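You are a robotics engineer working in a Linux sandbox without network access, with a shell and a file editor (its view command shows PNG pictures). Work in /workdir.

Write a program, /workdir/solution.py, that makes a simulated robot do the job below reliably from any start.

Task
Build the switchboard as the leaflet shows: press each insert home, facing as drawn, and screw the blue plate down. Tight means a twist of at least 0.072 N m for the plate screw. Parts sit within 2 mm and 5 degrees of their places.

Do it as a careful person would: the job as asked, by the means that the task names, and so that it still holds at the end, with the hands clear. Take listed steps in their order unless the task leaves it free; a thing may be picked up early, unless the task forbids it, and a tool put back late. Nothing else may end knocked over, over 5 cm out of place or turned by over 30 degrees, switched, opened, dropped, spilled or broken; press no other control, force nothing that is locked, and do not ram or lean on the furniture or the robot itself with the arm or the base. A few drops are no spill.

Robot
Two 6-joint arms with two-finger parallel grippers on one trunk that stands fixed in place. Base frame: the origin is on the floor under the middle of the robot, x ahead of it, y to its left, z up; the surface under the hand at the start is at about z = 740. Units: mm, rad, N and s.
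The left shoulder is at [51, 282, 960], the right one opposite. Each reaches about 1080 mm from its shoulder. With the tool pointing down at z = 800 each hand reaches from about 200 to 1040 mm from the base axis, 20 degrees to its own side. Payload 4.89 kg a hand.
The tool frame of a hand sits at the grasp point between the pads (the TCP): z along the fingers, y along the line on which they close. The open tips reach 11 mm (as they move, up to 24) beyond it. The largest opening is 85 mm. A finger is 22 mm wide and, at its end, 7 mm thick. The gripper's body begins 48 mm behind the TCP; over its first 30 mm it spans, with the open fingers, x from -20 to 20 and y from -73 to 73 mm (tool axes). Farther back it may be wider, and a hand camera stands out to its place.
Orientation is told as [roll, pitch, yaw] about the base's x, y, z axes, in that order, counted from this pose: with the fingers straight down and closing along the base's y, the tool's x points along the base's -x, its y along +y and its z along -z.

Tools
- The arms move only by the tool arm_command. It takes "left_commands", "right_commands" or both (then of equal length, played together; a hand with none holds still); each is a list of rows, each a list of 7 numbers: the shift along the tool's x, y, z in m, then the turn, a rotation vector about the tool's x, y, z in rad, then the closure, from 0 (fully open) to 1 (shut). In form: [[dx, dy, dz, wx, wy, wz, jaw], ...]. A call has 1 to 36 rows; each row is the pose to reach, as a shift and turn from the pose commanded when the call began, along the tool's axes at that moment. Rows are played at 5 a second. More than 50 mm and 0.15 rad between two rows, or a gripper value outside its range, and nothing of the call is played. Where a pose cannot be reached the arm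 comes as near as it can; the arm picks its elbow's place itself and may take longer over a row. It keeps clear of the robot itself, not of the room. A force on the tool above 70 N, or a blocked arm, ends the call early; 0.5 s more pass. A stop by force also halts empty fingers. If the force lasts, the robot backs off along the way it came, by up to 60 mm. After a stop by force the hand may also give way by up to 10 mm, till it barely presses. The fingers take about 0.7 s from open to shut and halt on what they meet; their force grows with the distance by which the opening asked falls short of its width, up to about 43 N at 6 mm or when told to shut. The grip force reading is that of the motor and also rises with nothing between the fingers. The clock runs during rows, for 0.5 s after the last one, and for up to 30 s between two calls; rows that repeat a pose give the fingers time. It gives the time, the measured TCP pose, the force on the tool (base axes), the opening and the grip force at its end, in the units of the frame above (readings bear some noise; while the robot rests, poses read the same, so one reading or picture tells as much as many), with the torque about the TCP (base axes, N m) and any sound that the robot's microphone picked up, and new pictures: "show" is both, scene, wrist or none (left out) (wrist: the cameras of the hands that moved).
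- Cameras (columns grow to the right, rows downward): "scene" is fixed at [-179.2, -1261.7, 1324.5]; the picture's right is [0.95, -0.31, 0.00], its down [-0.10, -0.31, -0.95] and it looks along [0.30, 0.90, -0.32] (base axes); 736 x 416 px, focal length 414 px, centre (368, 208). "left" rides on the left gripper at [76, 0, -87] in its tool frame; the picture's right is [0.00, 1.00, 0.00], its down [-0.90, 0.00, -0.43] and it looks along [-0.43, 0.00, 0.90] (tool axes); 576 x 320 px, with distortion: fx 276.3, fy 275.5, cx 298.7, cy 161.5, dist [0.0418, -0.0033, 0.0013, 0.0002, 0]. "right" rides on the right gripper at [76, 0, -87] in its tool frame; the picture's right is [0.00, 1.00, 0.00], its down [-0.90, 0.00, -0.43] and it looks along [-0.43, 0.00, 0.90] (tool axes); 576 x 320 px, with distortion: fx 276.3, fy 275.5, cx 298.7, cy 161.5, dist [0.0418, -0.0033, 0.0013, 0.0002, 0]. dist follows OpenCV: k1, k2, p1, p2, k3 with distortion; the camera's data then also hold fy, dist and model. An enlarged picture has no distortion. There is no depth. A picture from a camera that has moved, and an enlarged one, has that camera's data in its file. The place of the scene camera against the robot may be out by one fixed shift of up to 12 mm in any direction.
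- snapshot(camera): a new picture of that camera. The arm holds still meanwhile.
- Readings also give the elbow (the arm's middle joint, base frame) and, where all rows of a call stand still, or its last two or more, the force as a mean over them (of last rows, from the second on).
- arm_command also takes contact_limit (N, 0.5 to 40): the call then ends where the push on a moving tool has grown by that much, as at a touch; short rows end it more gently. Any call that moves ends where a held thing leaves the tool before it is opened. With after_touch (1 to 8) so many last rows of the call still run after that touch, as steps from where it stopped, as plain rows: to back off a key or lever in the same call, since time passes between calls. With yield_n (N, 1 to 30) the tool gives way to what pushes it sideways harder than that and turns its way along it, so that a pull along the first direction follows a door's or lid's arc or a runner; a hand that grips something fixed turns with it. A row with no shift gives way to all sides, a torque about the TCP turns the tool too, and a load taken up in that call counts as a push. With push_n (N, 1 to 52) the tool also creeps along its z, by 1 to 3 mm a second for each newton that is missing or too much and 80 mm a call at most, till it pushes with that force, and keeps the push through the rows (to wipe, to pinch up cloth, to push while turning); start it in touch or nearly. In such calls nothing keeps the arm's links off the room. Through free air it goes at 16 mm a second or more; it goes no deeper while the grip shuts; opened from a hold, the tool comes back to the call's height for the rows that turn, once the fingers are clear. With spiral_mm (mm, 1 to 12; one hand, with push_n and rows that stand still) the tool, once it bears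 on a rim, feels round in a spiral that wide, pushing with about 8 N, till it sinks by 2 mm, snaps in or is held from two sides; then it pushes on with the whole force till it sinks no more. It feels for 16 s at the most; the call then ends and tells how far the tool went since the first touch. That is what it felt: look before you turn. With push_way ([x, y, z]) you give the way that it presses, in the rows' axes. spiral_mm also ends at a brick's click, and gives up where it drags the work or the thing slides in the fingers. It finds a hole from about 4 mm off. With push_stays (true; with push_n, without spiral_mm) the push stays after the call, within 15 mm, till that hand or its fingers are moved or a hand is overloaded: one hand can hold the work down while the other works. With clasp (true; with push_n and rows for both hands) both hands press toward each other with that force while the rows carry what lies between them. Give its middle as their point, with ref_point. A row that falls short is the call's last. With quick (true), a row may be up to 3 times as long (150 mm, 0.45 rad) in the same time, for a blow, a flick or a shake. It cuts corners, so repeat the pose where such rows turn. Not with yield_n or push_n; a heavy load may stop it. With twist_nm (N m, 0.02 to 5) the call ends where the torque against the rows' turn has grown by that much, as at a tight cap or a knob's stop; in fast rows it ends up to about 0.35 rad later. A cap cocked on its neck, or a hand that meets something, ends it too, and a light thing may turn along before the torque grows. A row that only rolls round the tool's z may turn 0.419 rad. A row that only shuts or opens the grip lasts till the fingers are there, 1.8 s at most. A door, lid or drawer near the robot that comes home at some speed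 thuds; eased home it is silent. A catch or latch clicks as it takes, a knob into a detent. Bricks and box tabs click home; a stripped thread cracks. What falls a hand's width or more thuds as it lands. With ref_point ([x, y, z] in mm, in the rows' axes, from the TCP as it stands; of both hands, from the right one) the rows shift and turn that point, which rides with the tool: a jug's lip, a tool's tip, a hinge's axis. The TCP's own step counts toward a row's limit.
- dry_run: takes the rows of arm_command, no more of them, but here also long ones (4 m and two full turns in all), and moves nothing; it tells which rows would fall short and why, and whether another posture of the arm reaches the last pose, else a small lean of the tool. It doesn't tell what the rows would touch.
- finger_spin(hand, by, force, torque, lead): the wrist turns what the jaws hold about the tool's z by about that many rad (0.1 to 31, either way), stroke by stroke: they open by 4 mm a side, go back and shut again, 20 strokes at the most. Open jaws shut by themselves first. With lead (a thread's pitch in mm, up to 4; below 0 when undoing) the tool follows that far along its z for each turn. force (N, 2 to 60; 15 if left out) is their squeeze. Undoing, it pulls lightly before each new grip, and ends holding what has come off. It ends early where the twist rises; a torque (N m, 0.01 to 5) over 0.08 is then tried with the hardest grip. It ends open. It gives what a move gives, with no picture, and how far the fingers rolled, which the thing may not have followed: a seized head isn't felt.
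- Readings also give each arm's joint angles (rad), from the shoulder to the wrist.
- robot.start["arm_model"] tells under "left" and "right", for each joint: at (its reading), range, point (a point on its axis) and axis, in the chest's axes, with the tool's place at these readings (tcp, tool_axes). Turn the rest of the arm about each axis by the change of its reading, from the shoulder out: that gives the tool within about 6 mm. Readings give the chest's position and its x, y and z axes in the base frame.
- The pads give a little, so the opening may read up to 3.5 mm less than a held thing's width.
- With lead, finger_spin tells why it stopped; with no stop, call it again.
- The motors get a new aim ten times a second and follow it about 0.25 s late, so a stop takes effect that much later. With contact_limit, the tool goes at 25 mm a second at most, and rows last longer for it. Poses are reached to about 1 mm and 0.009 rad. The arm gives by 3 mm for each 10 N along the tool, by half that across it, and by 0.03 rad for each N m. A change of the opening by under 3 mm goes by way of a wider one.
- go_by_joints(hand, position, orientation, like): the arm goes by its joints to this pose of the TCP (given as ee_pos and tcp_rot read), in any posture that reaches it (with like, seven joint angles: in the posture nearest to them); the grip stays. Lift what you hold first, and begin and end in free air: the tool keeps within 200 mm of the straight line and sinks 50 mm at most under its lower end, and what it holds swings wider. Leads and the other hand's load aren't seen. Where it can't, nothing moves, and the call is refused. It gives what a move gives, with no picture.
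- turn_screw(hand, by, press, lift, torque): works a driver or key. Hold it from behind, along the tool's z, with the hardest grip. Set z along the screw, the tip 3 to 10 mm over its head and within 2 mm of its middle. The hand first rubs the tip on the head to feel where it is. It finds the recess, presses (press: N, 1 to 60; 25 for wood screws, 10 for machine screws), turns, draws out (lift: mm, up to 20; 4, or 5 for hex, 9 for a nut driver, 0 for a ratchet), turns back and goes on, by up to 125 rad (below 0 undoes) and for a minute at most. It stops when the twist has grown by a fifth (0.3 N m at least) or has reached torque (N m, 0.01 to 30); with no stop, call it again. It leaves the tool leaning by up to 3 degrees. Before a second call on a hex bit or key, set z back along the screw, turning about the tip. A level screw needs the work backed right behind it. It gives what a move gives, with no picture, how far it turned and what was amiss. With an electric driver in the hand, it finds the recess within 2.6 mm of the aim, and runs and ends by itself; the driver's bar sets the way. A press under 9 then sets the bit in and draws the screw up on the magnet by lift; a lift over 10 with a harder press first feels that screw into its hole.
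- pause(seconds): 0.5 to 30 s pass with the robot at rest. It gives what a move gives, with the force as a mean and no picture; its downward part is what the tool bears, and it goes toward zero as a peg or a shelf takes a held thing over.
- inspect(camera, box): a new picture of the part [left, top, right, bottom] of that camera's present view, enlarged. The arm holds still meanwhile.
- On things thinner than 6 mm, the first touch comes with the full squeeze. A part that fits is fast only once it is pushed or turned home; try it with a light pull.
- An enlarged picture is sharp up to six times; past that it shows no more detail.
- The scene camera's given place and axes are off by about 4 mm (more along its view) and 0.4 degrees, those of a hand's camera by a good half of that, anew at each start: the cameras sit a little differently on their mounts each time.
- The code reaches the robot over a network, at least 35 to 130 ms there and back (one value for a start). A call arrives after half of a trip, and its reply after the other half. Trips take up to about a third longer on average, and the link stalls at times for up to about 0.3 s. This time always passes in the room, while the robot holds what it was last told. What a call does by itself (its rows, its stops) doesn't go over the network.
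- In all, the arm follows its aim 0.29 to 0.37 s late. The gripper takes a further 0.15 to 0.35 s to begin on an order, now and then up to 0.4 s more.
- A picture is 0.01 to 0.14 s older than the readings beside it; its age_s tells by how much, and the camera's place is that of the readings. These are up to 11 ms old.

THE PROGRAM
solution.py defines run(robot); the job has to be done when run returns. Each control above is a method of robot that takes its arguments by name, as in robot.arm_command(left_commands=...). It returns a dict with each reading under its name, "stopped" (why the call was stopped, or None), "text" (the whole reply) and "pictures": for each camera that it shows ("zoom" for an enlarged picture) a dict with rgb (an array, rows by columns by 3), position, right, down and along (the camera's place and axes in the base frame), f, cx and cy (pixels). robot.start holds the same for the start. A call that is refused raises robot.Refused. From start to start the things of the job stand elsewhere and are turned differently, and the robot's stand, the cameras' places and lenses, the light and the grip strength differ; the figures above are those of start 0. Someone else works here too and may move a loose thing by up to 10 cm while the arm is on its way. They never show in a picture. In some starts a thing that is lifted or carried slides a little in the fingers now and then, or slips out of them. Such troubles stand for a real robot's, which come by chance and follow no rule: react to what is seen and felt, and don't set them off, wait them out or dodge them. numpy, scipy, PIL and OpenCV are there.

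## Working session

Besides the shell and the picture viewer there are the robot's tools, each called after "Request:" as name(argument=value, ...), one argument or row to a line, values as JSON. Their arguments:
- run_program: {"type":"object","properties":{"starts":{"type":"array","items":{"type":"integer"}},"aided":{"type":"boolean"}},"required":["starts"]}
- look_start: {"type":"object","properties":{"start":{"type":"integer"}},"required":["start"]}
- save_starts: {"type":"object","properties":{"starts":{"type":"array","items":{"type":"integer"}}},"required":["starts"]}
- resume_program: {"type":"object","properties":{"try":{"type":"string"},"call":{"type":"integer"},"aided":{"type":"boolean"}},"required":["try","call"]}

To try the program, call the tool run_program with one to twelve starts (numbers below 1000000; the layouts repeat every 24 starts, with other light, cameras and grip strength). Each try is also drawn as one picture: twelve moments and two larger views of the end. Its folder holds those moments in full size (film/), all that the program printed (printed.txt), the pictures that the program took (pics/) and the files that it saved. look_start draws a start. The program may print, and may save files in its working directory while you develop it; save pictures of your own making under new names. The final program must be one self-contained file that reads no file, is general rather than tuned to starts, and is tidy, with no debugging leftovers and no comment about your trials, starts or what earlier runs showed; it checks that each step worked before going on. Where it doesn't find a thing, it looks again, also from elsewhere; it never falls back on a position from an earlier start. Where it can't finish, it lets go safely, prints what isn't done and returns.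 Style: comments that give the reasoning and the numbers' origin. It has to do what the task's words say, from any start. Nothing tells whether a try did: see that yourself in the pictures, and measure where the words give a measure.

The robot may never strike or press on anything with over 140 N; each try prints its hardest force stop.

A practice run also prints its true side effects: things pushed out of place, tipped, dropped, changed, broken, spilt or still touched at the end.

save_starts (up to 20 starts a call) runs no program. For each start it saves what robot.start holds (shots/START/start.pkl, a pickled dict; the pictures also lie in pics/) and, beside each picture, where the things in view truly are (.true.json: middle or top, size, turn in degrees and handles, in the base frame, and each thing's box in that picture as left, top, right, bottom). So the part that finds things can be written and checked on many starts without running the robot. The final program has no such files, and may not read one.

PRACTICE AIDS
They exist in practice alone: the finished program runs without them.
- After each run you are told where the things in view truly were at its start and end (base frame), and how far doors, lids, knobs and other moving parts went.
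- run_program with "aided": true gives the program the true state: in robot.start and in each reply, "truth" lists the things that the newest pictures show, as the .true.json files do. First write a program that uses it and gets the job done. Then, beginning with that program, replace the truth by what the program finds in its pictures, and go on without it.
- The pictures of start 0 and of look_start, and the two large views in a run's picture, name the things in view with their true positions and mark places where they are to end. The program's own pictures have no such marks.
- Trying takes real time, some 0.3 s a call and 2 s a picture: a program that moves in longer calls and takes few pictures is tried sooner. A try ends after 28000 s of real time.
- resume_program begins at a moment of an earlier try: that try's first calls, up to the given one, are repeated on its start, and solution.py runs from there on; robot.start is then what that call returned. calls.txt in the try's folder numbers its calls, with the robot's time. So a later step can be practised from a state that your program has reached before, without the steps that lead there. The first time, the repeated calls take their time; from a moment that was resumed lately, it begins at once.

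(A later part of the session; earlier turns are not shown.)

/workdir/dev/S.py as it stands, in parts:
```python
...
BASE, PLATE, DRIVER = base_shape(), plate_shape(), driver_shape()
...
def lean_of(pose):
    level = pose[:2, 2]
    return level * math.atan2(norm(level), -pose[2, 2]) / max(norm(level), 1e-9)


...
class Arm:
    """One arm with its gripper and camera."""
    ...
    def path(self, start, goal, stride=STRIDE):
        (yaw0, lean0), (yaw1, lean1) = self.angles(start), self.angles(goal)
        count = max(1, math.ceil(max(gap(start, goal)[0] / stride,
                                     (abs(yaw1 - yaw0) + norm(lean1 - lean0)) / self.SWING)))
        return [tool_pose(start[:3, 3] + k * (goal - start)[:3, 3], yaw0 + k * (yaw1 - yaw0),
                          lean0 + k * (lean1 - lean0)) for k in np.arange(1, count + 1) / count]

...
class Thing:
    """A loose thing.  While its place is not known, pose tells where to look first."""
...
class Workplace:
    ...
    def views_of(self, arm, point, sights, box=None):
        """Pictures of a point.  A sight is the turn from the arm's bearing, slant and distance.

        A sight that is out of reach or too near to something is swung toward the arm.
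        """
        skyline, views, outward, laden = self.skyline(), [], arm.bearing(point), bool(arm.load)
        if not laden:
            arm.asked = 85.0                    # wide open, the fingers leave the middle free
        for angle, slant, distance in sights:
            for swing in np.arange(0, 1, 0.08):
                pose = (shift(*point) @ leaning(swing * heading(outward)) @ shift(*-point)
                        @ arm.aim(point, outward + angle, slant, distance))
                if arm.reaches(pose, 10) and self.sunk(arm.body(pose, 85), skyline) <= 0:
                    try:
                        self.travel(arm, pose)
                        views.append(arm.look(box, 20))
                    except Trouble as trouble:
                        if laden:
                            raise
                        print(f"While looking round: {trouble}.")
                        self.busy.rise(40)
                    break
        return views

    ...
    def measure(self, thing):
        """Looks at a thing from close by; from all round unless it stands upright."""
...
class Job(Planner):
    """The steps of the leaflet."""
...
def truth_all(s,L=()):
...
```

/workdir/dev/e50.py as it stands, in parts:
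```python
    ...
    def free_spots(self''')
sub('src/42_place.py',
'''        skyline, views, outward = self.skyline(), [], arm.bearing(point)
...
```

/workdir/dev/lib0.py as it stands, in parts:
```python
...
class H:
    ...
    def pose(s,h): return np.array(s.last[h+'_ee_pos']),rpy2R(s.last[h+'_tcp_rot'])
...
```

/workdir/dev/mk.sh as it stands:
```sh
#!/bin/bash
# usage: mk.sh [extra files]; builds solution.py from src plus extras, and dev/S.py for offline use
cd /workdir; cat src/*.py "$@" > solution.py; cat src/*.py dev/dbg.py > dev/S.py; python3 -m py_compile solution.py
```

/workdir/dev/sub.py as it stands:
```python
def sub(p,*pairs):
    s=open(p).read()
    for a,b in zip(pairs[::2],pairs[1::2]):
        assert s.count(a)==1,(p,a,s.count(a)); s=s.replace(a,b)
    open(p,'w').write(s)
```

View /tmp/b.png

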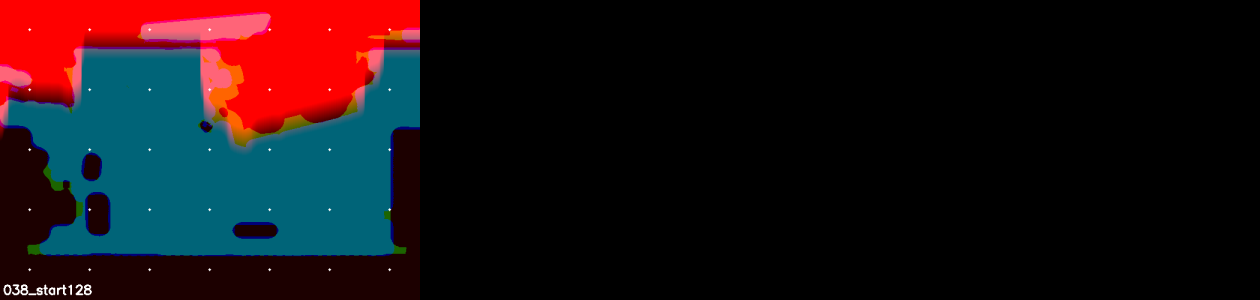

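View /workdir/runs/038_start128/film.png

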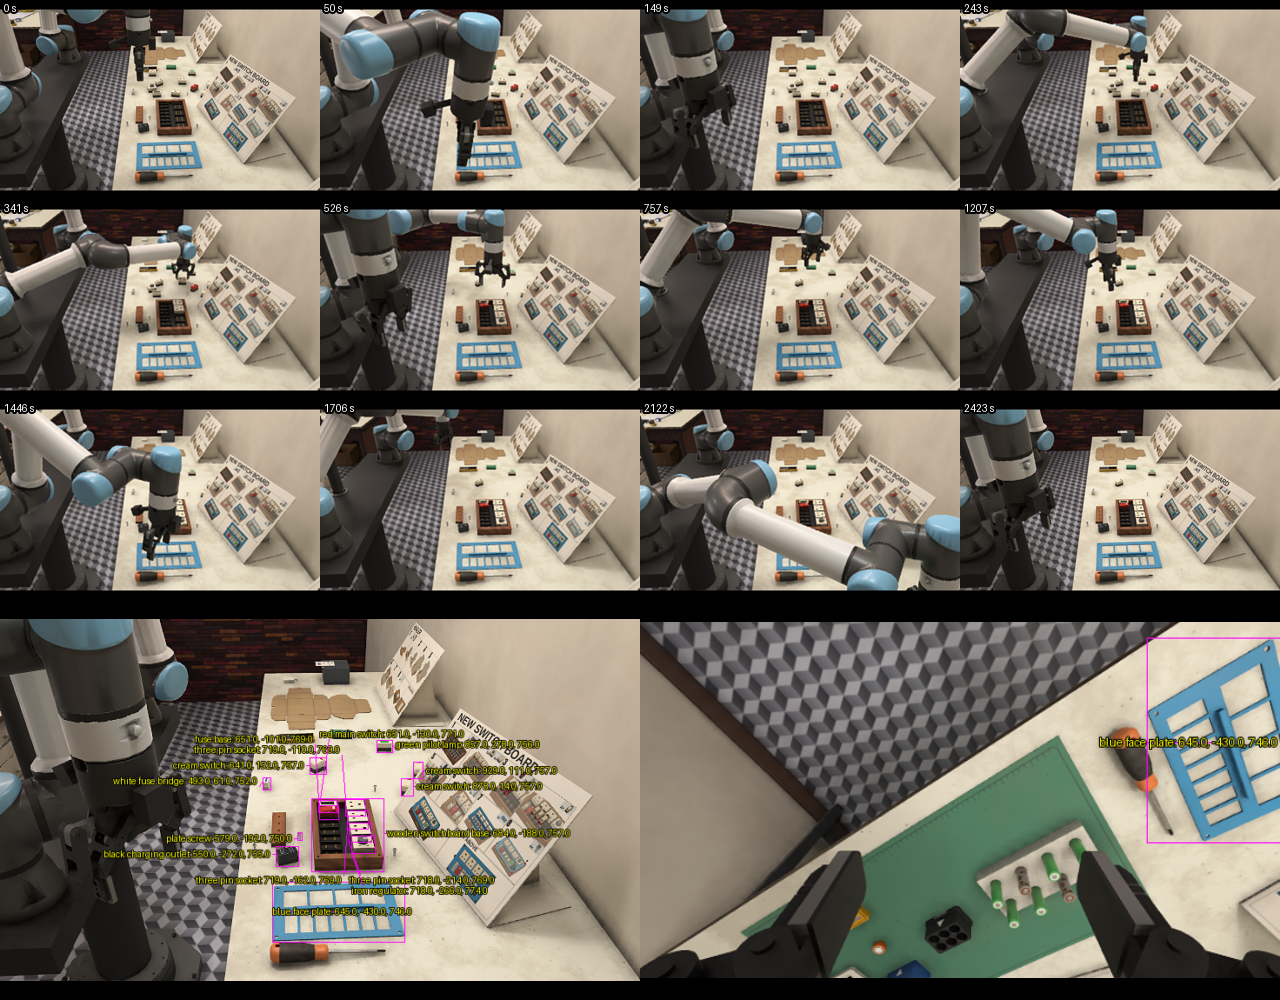

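```bash
cd /workdir && grep -n "measure" runs/038_start128/out.txt | head -40; sed -n 10,60p runs/038_start128/out.txt | cut -c1-150; for f in runs/038_*; do echo $f $(grep -c "measure.*-> -\?0.00" $f/out.txt); done
```

```text
30:  167  < measure screwdriver(724.7 -540.4 744.9 y1.9 t86.3) -> 0.77 
31:  167  < measure cream switch(876.9 13.2 740.0 y-27.2 t0.0) -> 0.00 
44:  205  < measure screw(791.0 -263.6 740.0 y-0.0 t0.0) -> 0.76 
46:  214  < measure screw(578.5 -191.4 740.0 y-0.0 t0.0) -> 0.79 
48:  222  < measure screw(789.2 21.4 740.0 y-0.0 t0.0) -> 0.85 
50:  232  < measure screw(476.2 -230.9 740.0 y-0.0 t0.0) -> 0.80 
227:  562    < measure cream switch(541.9 -127.6 740.0 y4.0 t0.0) -> 0.03 
229:  583    < measure cream switch(535.8 -196.8 740.8 y178.5 t3.8) -> 0.05 
263:  696    < measure cream switch(456.6 -91.7 750.8 y-177.2 t90.0) -> 0.06 
297:  802    < measure cream switch(561.7 -121.2 785.5 y-0.7 t170.5) -> 0.07 
310:  856    < measure cream switch(423.7 -441.1 750.8 y179.8 t90.0) -> 0.15 
339:  949    < measure cream switch(416.3 132.0 762.3 y58.5 t90.0) -> 0.13 
356:  971    < measure cream switch(877.7 14.7 740.0 y-26.1 t0.0) -> 0.00 
421: 1141    < measure cream switch(937.8 -36.3 770.0 y123.4 t180.0) -> 0.00 
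454: 1266    < measure cream switch(445.3 -554.0 762.3 y-154.1 t90.0) -> 0.07 
456: 1289    < measure cream switch(451.0 -262.4 750.8 y0.5 t90.0) -> 0.11 
498: 1379    < measure cream switch(877.6 14.7 740.0 y-26.3 t0.0) -> 0.00 
516: 1463    < measure cream switch(523.8 -553.9 840.6 y-117.9 t143.5) -> 0.05 
532: 1535    < measure cream switch(609.6 393.0 750.8 y-88.6 t90.0) -> 0.15 
534: 1560    < measure cream switch(603.9 355.1 776.2 y-76.6 t115.5) -> 0.11 
536: 1584    < measure cream switch(545.9 368.4 770.0 y-89.0 t180.0) -> 0.28 
549: 1638    < measure cream switch(412.2 -475.3 762.3 y-155.2 t90.0) -> 0.13 
567: 1697    < measure cream switch(959.6 -493.8 788.0 y111.3 t175.8) -> 0.15 
585: 1761    < measure cream switch(547.1 358.3 764.9 y92.0 t158.0) -> 0.00 
587: 1785    < measure cream switch(553.5 354.8 787.4 y-88.0 t170.3) -> 0.40 
589: 1809    < measure cream switch(579.8 360.7 770.0 y1.9 t180.0) -> 0.23 
644: 1971    < measure cream switch(612.8 377.6 770.0 y90.4 t180.0) -> 0.18 
646: 1996    < measure cream switch(611.4 340.9 750.8 y-86.5 t90.0) -> 0.13 
648: 2020    < measure cream switch(549.1 338.8 750.8 y-88.4 t90.0) -> 0.17 
666: 2086    < measure cream switch(905.8 -845.7 775.1 y177.2 t139.7) -> 0.20 
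668: 2111    < measure cream switch(914.6 -837.8 774.8 y157.2 t165.5) -> 0.22 
670: 2135    < measure cream switch(906.7 -835.4 772.8 y165.6 t107.1) -> 0.21 
688: 2201    < measure cream switch(605.5 377.6 770.0 y91.4 t180.0) -> 0.15 
690: 2225    < measure cream switch(422.4 432.1 750.8 y179.5 t90.0) -> 0.21 
724: 2332    < measure cream switch(957.0 -839.7 779.7 y-16.6 t119.6) -> 0.17 
757: 2395    < measure cream switch(1011.7 580.4 767.5 y152.5 t101.0) -> 0.00 
758: 2395    < measure cream switch(1016.2 573.6 758.8 y10.4 t51.7) -> 0.00 
759: 2395    < measure cream switch(999.4 584.4 768.0 y-38.0 t55.5) -> 0.00 
   93     rec [v12 v13 v14 v15 v16] base (685.1 -188.4 739.6 y-91.0 t0.0) d [ 0. -0. -0.] 0.0 g0.99
   93  < calibrate -> None (array([ 2. , -2.2,  4.8, -0.1, -0.2,  0.5]), array([-0.4, -0.4,  0.4]), '(684.7 -188.7 740.0 y-90.6 t0.0)')
  112    rec [v6 v7 v8 v9 v10 v11] screwdriver (724.4 -540.9 743.2 y1.6 t85.9) d [-3.  -2.2 -1.4] 6.9 g0.85
  112    rec [v6 v7 v8 v9 v10 v11] socket (726.2 33.0 740.0 y166.0 t0.0) d [-0.4 -0.1  0. ] 4.0 g0.79
  112    rec [v6 v7 v8 v9 v10 v11] socket (780.2 171.7 740.0 y86.6 t0.0) d [-0.3  1.1  0. ] 3.4 g0.74
  112    rec [v6 v7 v8 v9 v10 v11] socket (607.1 291.1 740.0 y-3.4 t0.0) d [-0.6  1.6  0. ] 3.4 g0.84
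  112    rec [v6 v7 v8 v9 v10 v11] regulator (596.9 87.0 740.0 y99.5 t0.0) d [0.4 0.  0. ] 0.5 g0.92
  112    rec [v6 v7 v8 v9 v10 v11] fuse base (621.2 22.5 740.0 y91.7 t0.0) d [-1.4 -1.3  0. ] 1.7 g0.79
  112    rec [v6 v7 v8 v9 v10 v11] main switch (837.1 79.3 740.0 y133.8 t0.0) d [ 0.8 -0.2  0. ] 6.2 g0.65
  112    rec [v6 v7 v8 v9 v10 v11] cream switch (876.9 13.2 740.0 y-27.2 t0.0) d [ 1.6 -1.3  0. ] 2.8 g0.61
  112    rec [v6 v7 v8 v9 v10 v11] cream switch (641.3 152.8 740.0 y-53.0 t0.0) d [0.2 0.7 0. ] 3.0 g0.89
  112    rec [v6 v7 v8 v9 v10 v11] cream switch (928.3 110.6 740.0 y-7.9 t0.0) d [ 1.  -0.6  0. ] 2.1 g0.77
  112    rec [v6 v7 v8 v9 v10 v11] pilot lamp (857.8 278.4 740.0 y88.9 t0.0) d [ 1.1 -0.1  0. ] 1.1 g0.75
  112    rec [v6 v7 v8 v9 v10 v11] charging outlet (549.3 -271.2 740.0 y107.7 t0.0) d [ 1.1 -1.4  0. ] 7.7 g0.79
  112    rec [v6 v7 v8 v9 v10 v11] fuse bridge (492.4 61.5 740.0 y173.1 t0.0) d [1.1 0.9 0. ] 3.1 g0.75
  112    rec [v6 v7 v8 v9 v10 v11] fuse bridge (595.1 -487.4 740.0 y1.2 t0.0) d [-0.2 -0.  -0. ] 1.2 g0.31
  112    rec [v6 v7 v8 v9 v10 v11] fuse bridge (988.9 -227.3 740.0 y85.1 t0.0) d [ 4.2  0.1 -0. ] 5.1 g0.39
  112    rec [v6 v7 v8 v9 v10 v11] plate (644.2 -429.2 739.6 y-0.1 t0.0) d [ 3.5 -0.5 -0.4] 0.1 g0.81
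  112    rec [v6 v7 v8 v9 v10 v11] plate (528.2 -429.1 739.7 y-0.1 t0.0) d [-0.5 -4.3 -0.3] 4.9 g0.31
  167     rec [v21 v22 v23 v24] screwdriver (724.7 -540.4 744.9 y1.9 t86.3) d [0.3 0.1 1. ] 2.2 g0.77
  167  < measure screwdriver(724.7 -540.4 744.9 y1.9 t86.3) -> 0.77 
  167  < measure cream switch(876.9 13.2 740.0 y-27.2 t0.0) -> 0.00 
  167    rec [v6 v7 v8 v9 v10 v11] screw (790.3 -263.8 740.0 y-0.0 t0.0) d [-0.   1.3 -0. ] 0.0 g0.77
  167    rec [v6 v7 v8 v9 v10 v11] screw (789.2 21.3 740.0 y-0.0 t0.0) d [0.1 2.  0. ] 0.0 g0.62
  167    rec [v6 v7 v8 v9 v10 v11] screw (474.3 -230.6 740.0 y-0.0 t0.0) d [-1.6  3.3  0. ] 0.0 g0.67
  167    rec [v6 v7 v8 v9 v10 v11] screw (578.5 -191.3 740.0 y-0.0 t0.0) d [-0.6  0.6  0. ] 0.0 g0.71
  167    rec [v6 v7 v8 v9 v10 v11] screw (1019.9 -88.1 760.3 y-0.0 t180.0) d [-0.8 -3.   0. ] 180.0 g0.31
  167    rec [v6 v7 v8 v9 v10 v11] screw (872.1 33.5 760.3 y-0.0 t180.0) d [1.5 3.4 0. ] 180.0 g0.47
  167    rec [v6 v7 v8 v9 v10 v11] screw (857.3 -1.7 760.3 y-0.0 t180.0) d [-3.8  0.6 -0. ] 180.0 g0.48
  167    rec [v6 v7 v8 v9 v10 v11] screw (1013.5 -89.4 760.3 y-0.0 t180.0) d [ 2.4 -3.  -0. ] 180.0 g0.30
  167    rec [v6 v7 v8 v9 v10 v11] screw (872.1 -9.4 760.3 y-0.0 t180.0) d [ 1.4 -1.1  0. ] 180.0 g0.34
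  167    rec [v6 v7 v8 v9 v10 v11] screw (537.2 -291.3 760.3 y-0.0 t180.0) d [-4.7  3.8  0. ] 180.0 g0.49
  167    rec [v6 v7 v8 v9 v10 v11] screw (550.9 -287.9 740.0 y-0.0 t0.0) d [-3.   3.6  0. ] 0.0 g0.51
  205     rec [v25 v26] screw (791.0 -263.6 740.0 y-0.0 t0.0) d [ 0.7  0.2 -0. ] 0.0 g0.76
  205  < measure screw(791.0 -263.6 740.0 y-0.0 t0.0) -> 0.76 
  214     rec [v27 v28] screw (578.5 -191.4 740.0 y-0.0 t0.0) d [-0. -0.  0.] 0.0 g0.79
  214  < measure screw(578.5 -191.4 740.0 y-0.0 t0.0) -> 0.79 
  222     rec [v29 v30] screw (789.2 21.4 740.0 y-0.0 t0.0) d [ 0.   0.2 -0. ] 0.0 g0.85
  222  < measure screw(789.2 21.4 740.0 y-0.0 t0.0) -> 0.85 
  232     rec [v31 v32] screw (476.2 -230.9 740.0 y-0.0 t0.0) d [ 1.9 -0.2  0. ] 0.0 g0.80
  232  < measure screw(476.2 -230.9 740.0 y-0.0 t0.0) -> 0.80 
  232 > install socket [(-78.0 34.0 14.0 y-0.0 t0.0)]
  232  > use socket  
  232   < plan socket [Plan(0.13 right None w45  seat(-78.0 34.0 14.0 y-0.0 t0.0)) Plan(0.18 right None w45  seat(-78.0 34.0 14.0 y-0.0 t0.0)) Plan(0.
  232   > pick Plan(0.20 right socket(726.2 33.0 740.0 y166.0 t0.0) w45 [726.2 33.0 784.3 y-14 l0.00] seat(-78.0 34.0 14.0 y-0.0 t0.0))
  243      rec [v33] socket (726.8 32.7 740.0 y165.9 t0.0) d [ 0.6 -0.3 -0. ] 0.1 g0.95
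  252    < servo (726.8 32.7 784.2 y-14.1 t180.0) 0.60 0.02 -> None [-0.5 -0.2  0.7]
  252      fit [v34] socket (726.8 32.4 740.0 y165.9 t0.0) d [ 0.1 -0.3 -0. ] 0.0 g0.95
  254    < servo (726.8 32.4 784.2 y-14.1 t180.0) 1.00 0.04 -> None [ 0.4  0.  -0.1]
  257    < grip 0 -> None tq0.01 [727.2 32.5 784.6 y-14 l0.00] F[-0.6  0.4 -0.7] w45.2  
  257      fit [v35] socket (727.6 33.3 740.0 y165.4 t0.1) d [ 0.6  0.8 -0. ] 0.2 g0.93
runs/038_start120 0
runs/038_start123 0
runs/038_start124 0
runs/038_start125 0
runs/038_start128 8
runs/038_start131 0
runs/038_start135 0
runs/038_start136 0
runs/038_start137 0
runs/038_start142 0
```

```bash
cd /workdir && python3 - <<'E'
import sys; sys.path.insert(0,'dev')
from sub import sub
sub('src/42_place.py','''        A sight that is out of reach or too near to something is swung toward the arm.
''','''        A sight that is out of reach or too near to something is swung toward the arm, and
        failing that, taken from farther off.
''','''            for swing in np.arange(0, 1, 0.08):
''','''            for extra, swing in itertools.product((0, 50, 100, 150, 200), np.arange(0, 1, 0.08)):
''','''outward + angle, slant, distance))''','''outward + angle, slant, distance + extra))''')
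E
dev/mk.sh dev/wrap.py
cat > /tmp/t.py <<'E'
import sys; sys.path.insert(0,'dev')
from S import *
class R: pass
r=R(); r.start=pickle.load(open('shots/128/start.pkl','rb')); j=Job(r); T=truth_all(128)
b=np.load('runs/038_start128/bench.npz'); j.bench.bare,j.bench.open,j.bench.clutter=b['bare'],b['open'],b['clutter']
j.base=[p for sh,p in T if sh is BASE][0]; j.loose=[Thing(sh,p) for sh,p in T if sh is not BASE]
j.travel=lambda arm,pose: print(arm.side,pose[:3,3].round(),lean_of(pose).round(2),'cam',(pose@arm.mount)[:3,3].round())
Arm.look=lambda *a:1
for arm in j.arms:
  for p in (877,13,757),(937,-36,755),(1011,580,755):
    print(p); j.views_of(arm,np.array(p,float),[(a,.35,190) for a in (-.8,.8)])
E
python3 /tmp/t.py
```

```text
(877, 13, 757)
right [843.  -1. 890.] [0.22 0.11] cam [753.  14. 962.]
right [786. -54. 905.] [0.5  0.27] cam [ 731. -145.  951.]
(937, -36, 755)
right [835. -50. 966.] [0.3  0.13] cam [ 741.  -31. 1033.]
right [ 789. -132.  911.] [0.66 0.29] cam [ 722. -222.  942.]
(1011, 580, 755)
(877, 13, 757)
left [854.  15. 846.] [ 0.29 -0.15] cam [809.  99. 912.]
left [855.  32. 844.] [ 0.36 -0.18] cam [757.  21. 904.]
(937, -36, 755)
left [855.  11. 856.] [ 0.64 -0.34] cam [794. 105. 887.]
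left [851.   3. 857.] [ 0.64 -0.33] cam [740.   0. 887.]
(1011, 580, 755)
left [934. 571. 870.] [0.56 0.09] cam [835. 610. 916.]
left [919. 560. 857.] [0.71 0.12] cam [832. 490. 887.]
```

```bash
cd /workdir && for s in 120 125 137 142; do echo == $s; grep -n "^The\|^While\|^Not\|^Stopped" runs/038_start$s/out.txt | cut -c1-140; done; for s in 123 124 131 135 136; do echo == $s; grep -n "^The\|^While\|^Not\|^Stopped" runs/038_start$s/out.txt | cut -c1-140; done
```

```text
== 120
59:The socket: it is not between the fingers; trying again.
635:While getting clear: it slipped out of the fingers
755:The screwdriver: it slipped out of the fingers; trying again.
785:The screwdriver: it slipped out of the fingers; trying again.
906:The screwdriver: it slipped out of the fingers; trying again.
1145:While getting clear: it slipped out of the fingers
== 125
423:The plate: it slipped out of the fingers; trying again.
447:The plate: the right arm stopped short (stopped in row 10 (right hand): the force on the tool changed by as much as was asked; the comma
478:The plate: it slipped out of the fingers; trying again.
654:The screwdriver: the right arm stopped short (stopped in row 6 (right hand): the force on the tool changed by as much as was asked; the 
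1148:The screwdriver: it is working out of the fingers; trying again.
1161:While getting clear: it slipped out of the fingers
1260:The screwdriver: it has shifted too far in the fingers; trying again.
1285:The screwdriver: it slipped out of the fingers; trying again.
== 137
610:The screwdriver: it has shifted too far in the fingers; trying again.
636:The screwdriver: it slipped out of the fingers; trying again.
688:The screwdriver: it slipped out of the fingers; trying again.
1096:The screwdriver: it has shifted too far in the fingers; trying again.
1186:While getting clear: it slipped out of the fingers
== 142
143:The socket: it slipped out of the fingers; trying again.
343:The cream switch: it slipped out of the fingers; trying again.
594:The screw: it slipped out of the fingers; trying again.
678:The screw: the left arm stopped short (stopped in row 10 (left hand): the force on the tool changed by as much as was asked; the command
998:While getting clear: it slipped out of the fingers
== 123
== 124
== 131
993:The screwdriver: it has shifted too far in the fingers; trying again.
== 135
61:The socket: it is not between the fingers; trying again.
== 136
63:The socket: it is not between the fingers; trying again.
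562:The screw: the fingers closed to 9 mm, not 5; trying again.
```

```bash
cd /workdir && python3 - <<'E'
import cv2,numpy as np
ims=[]
for s in 120,123,124,125,131,135,136,137,142:
    im=cv2.imread('runs/038_start%d/film.png'%s); h,w=im.shape[:2]
    c=im[int(h*0.612):int(h*0.975),:w//2].copy(); cv2.putText(c,str(s),(5,30),0,1,(0,255,0),2); ims.append(c)
cv2.imwrite('/tmp/e.png',np.vstack([np.hstack(ims[k:k+3]) for k in (0,3,6)]))
E
```

```text
(no output)
```

View /tmp/e.png

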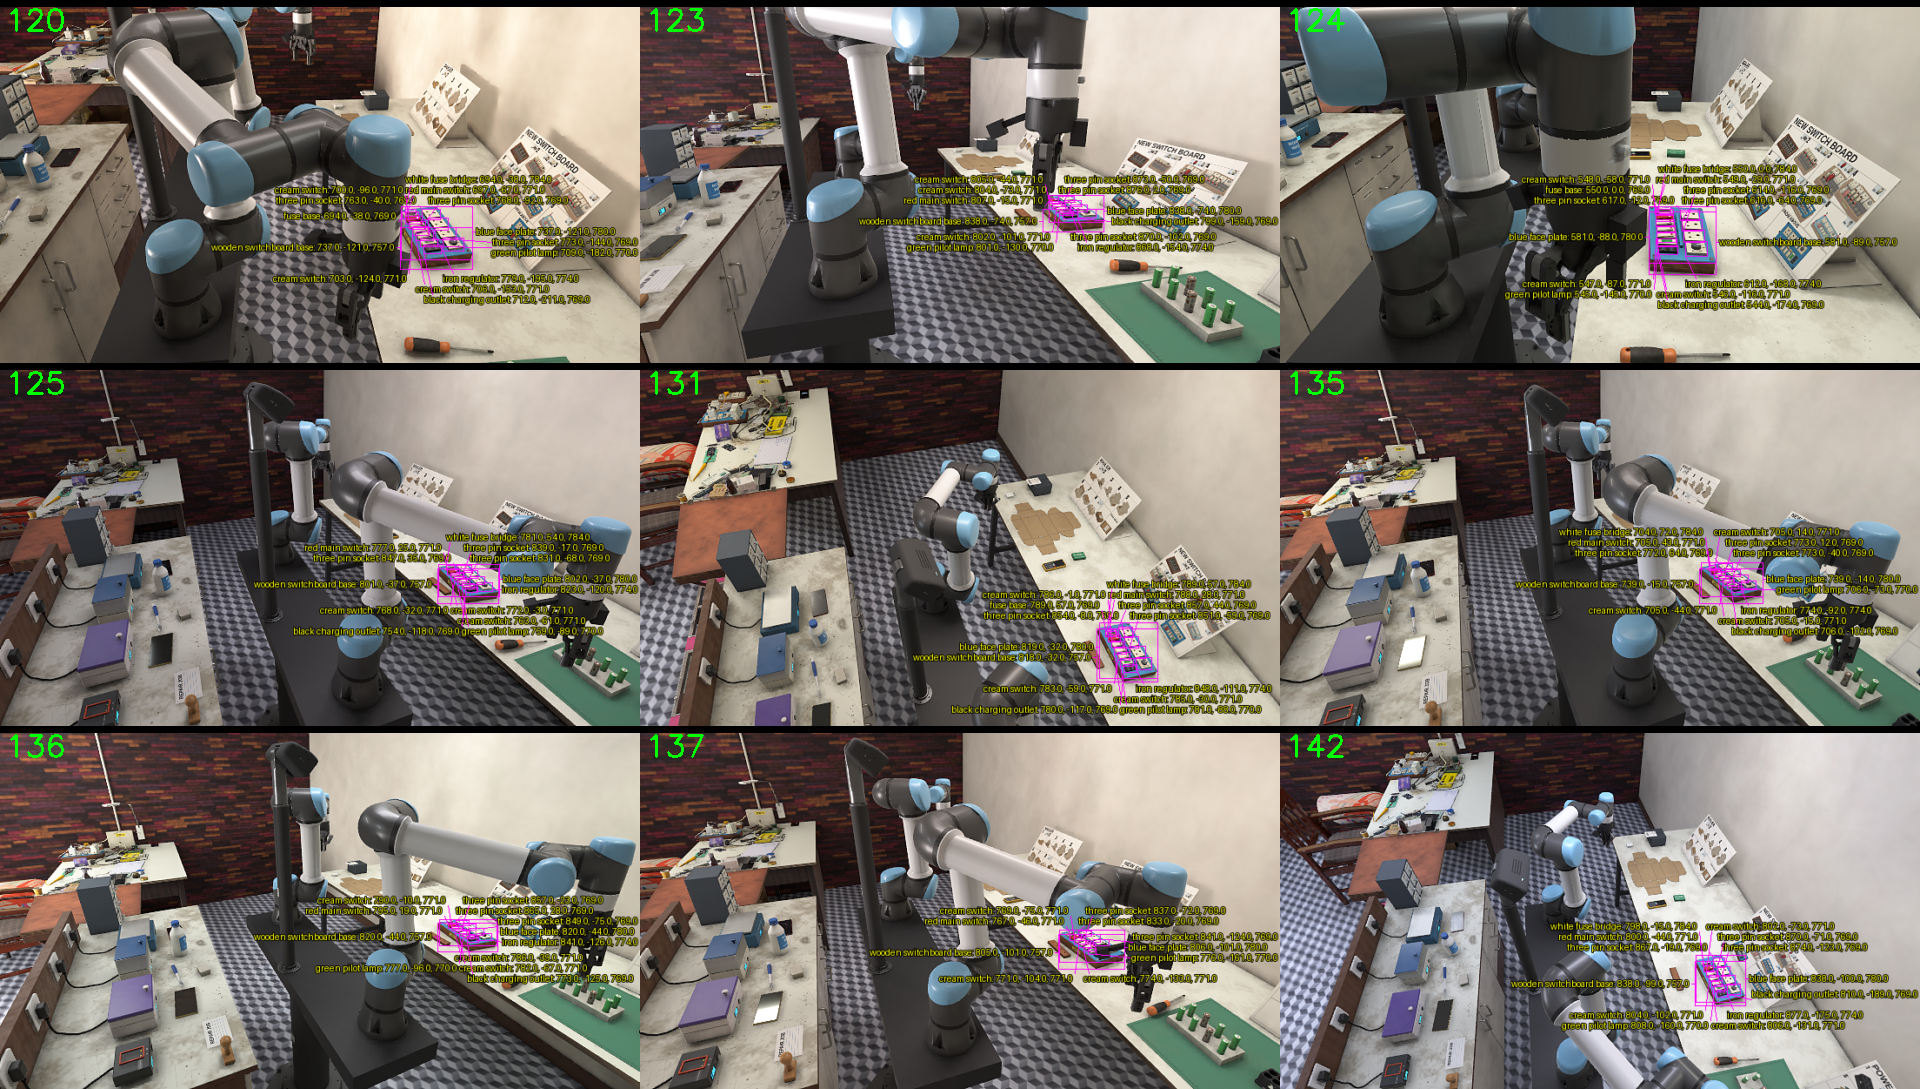

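```bash
cd /workdir && dev/mk.sh dev/wrap.py && rm -rf src_039 && cp -r src src_039 && df -h . | tail -1 && free -m
```

```text
/dev/vda        252G  2.7G   79G   4% /
               total        used        free      shared  buff/cache   available
Mem:            3984         353        3311          13         545        3631
Swap:              0           0           0
```

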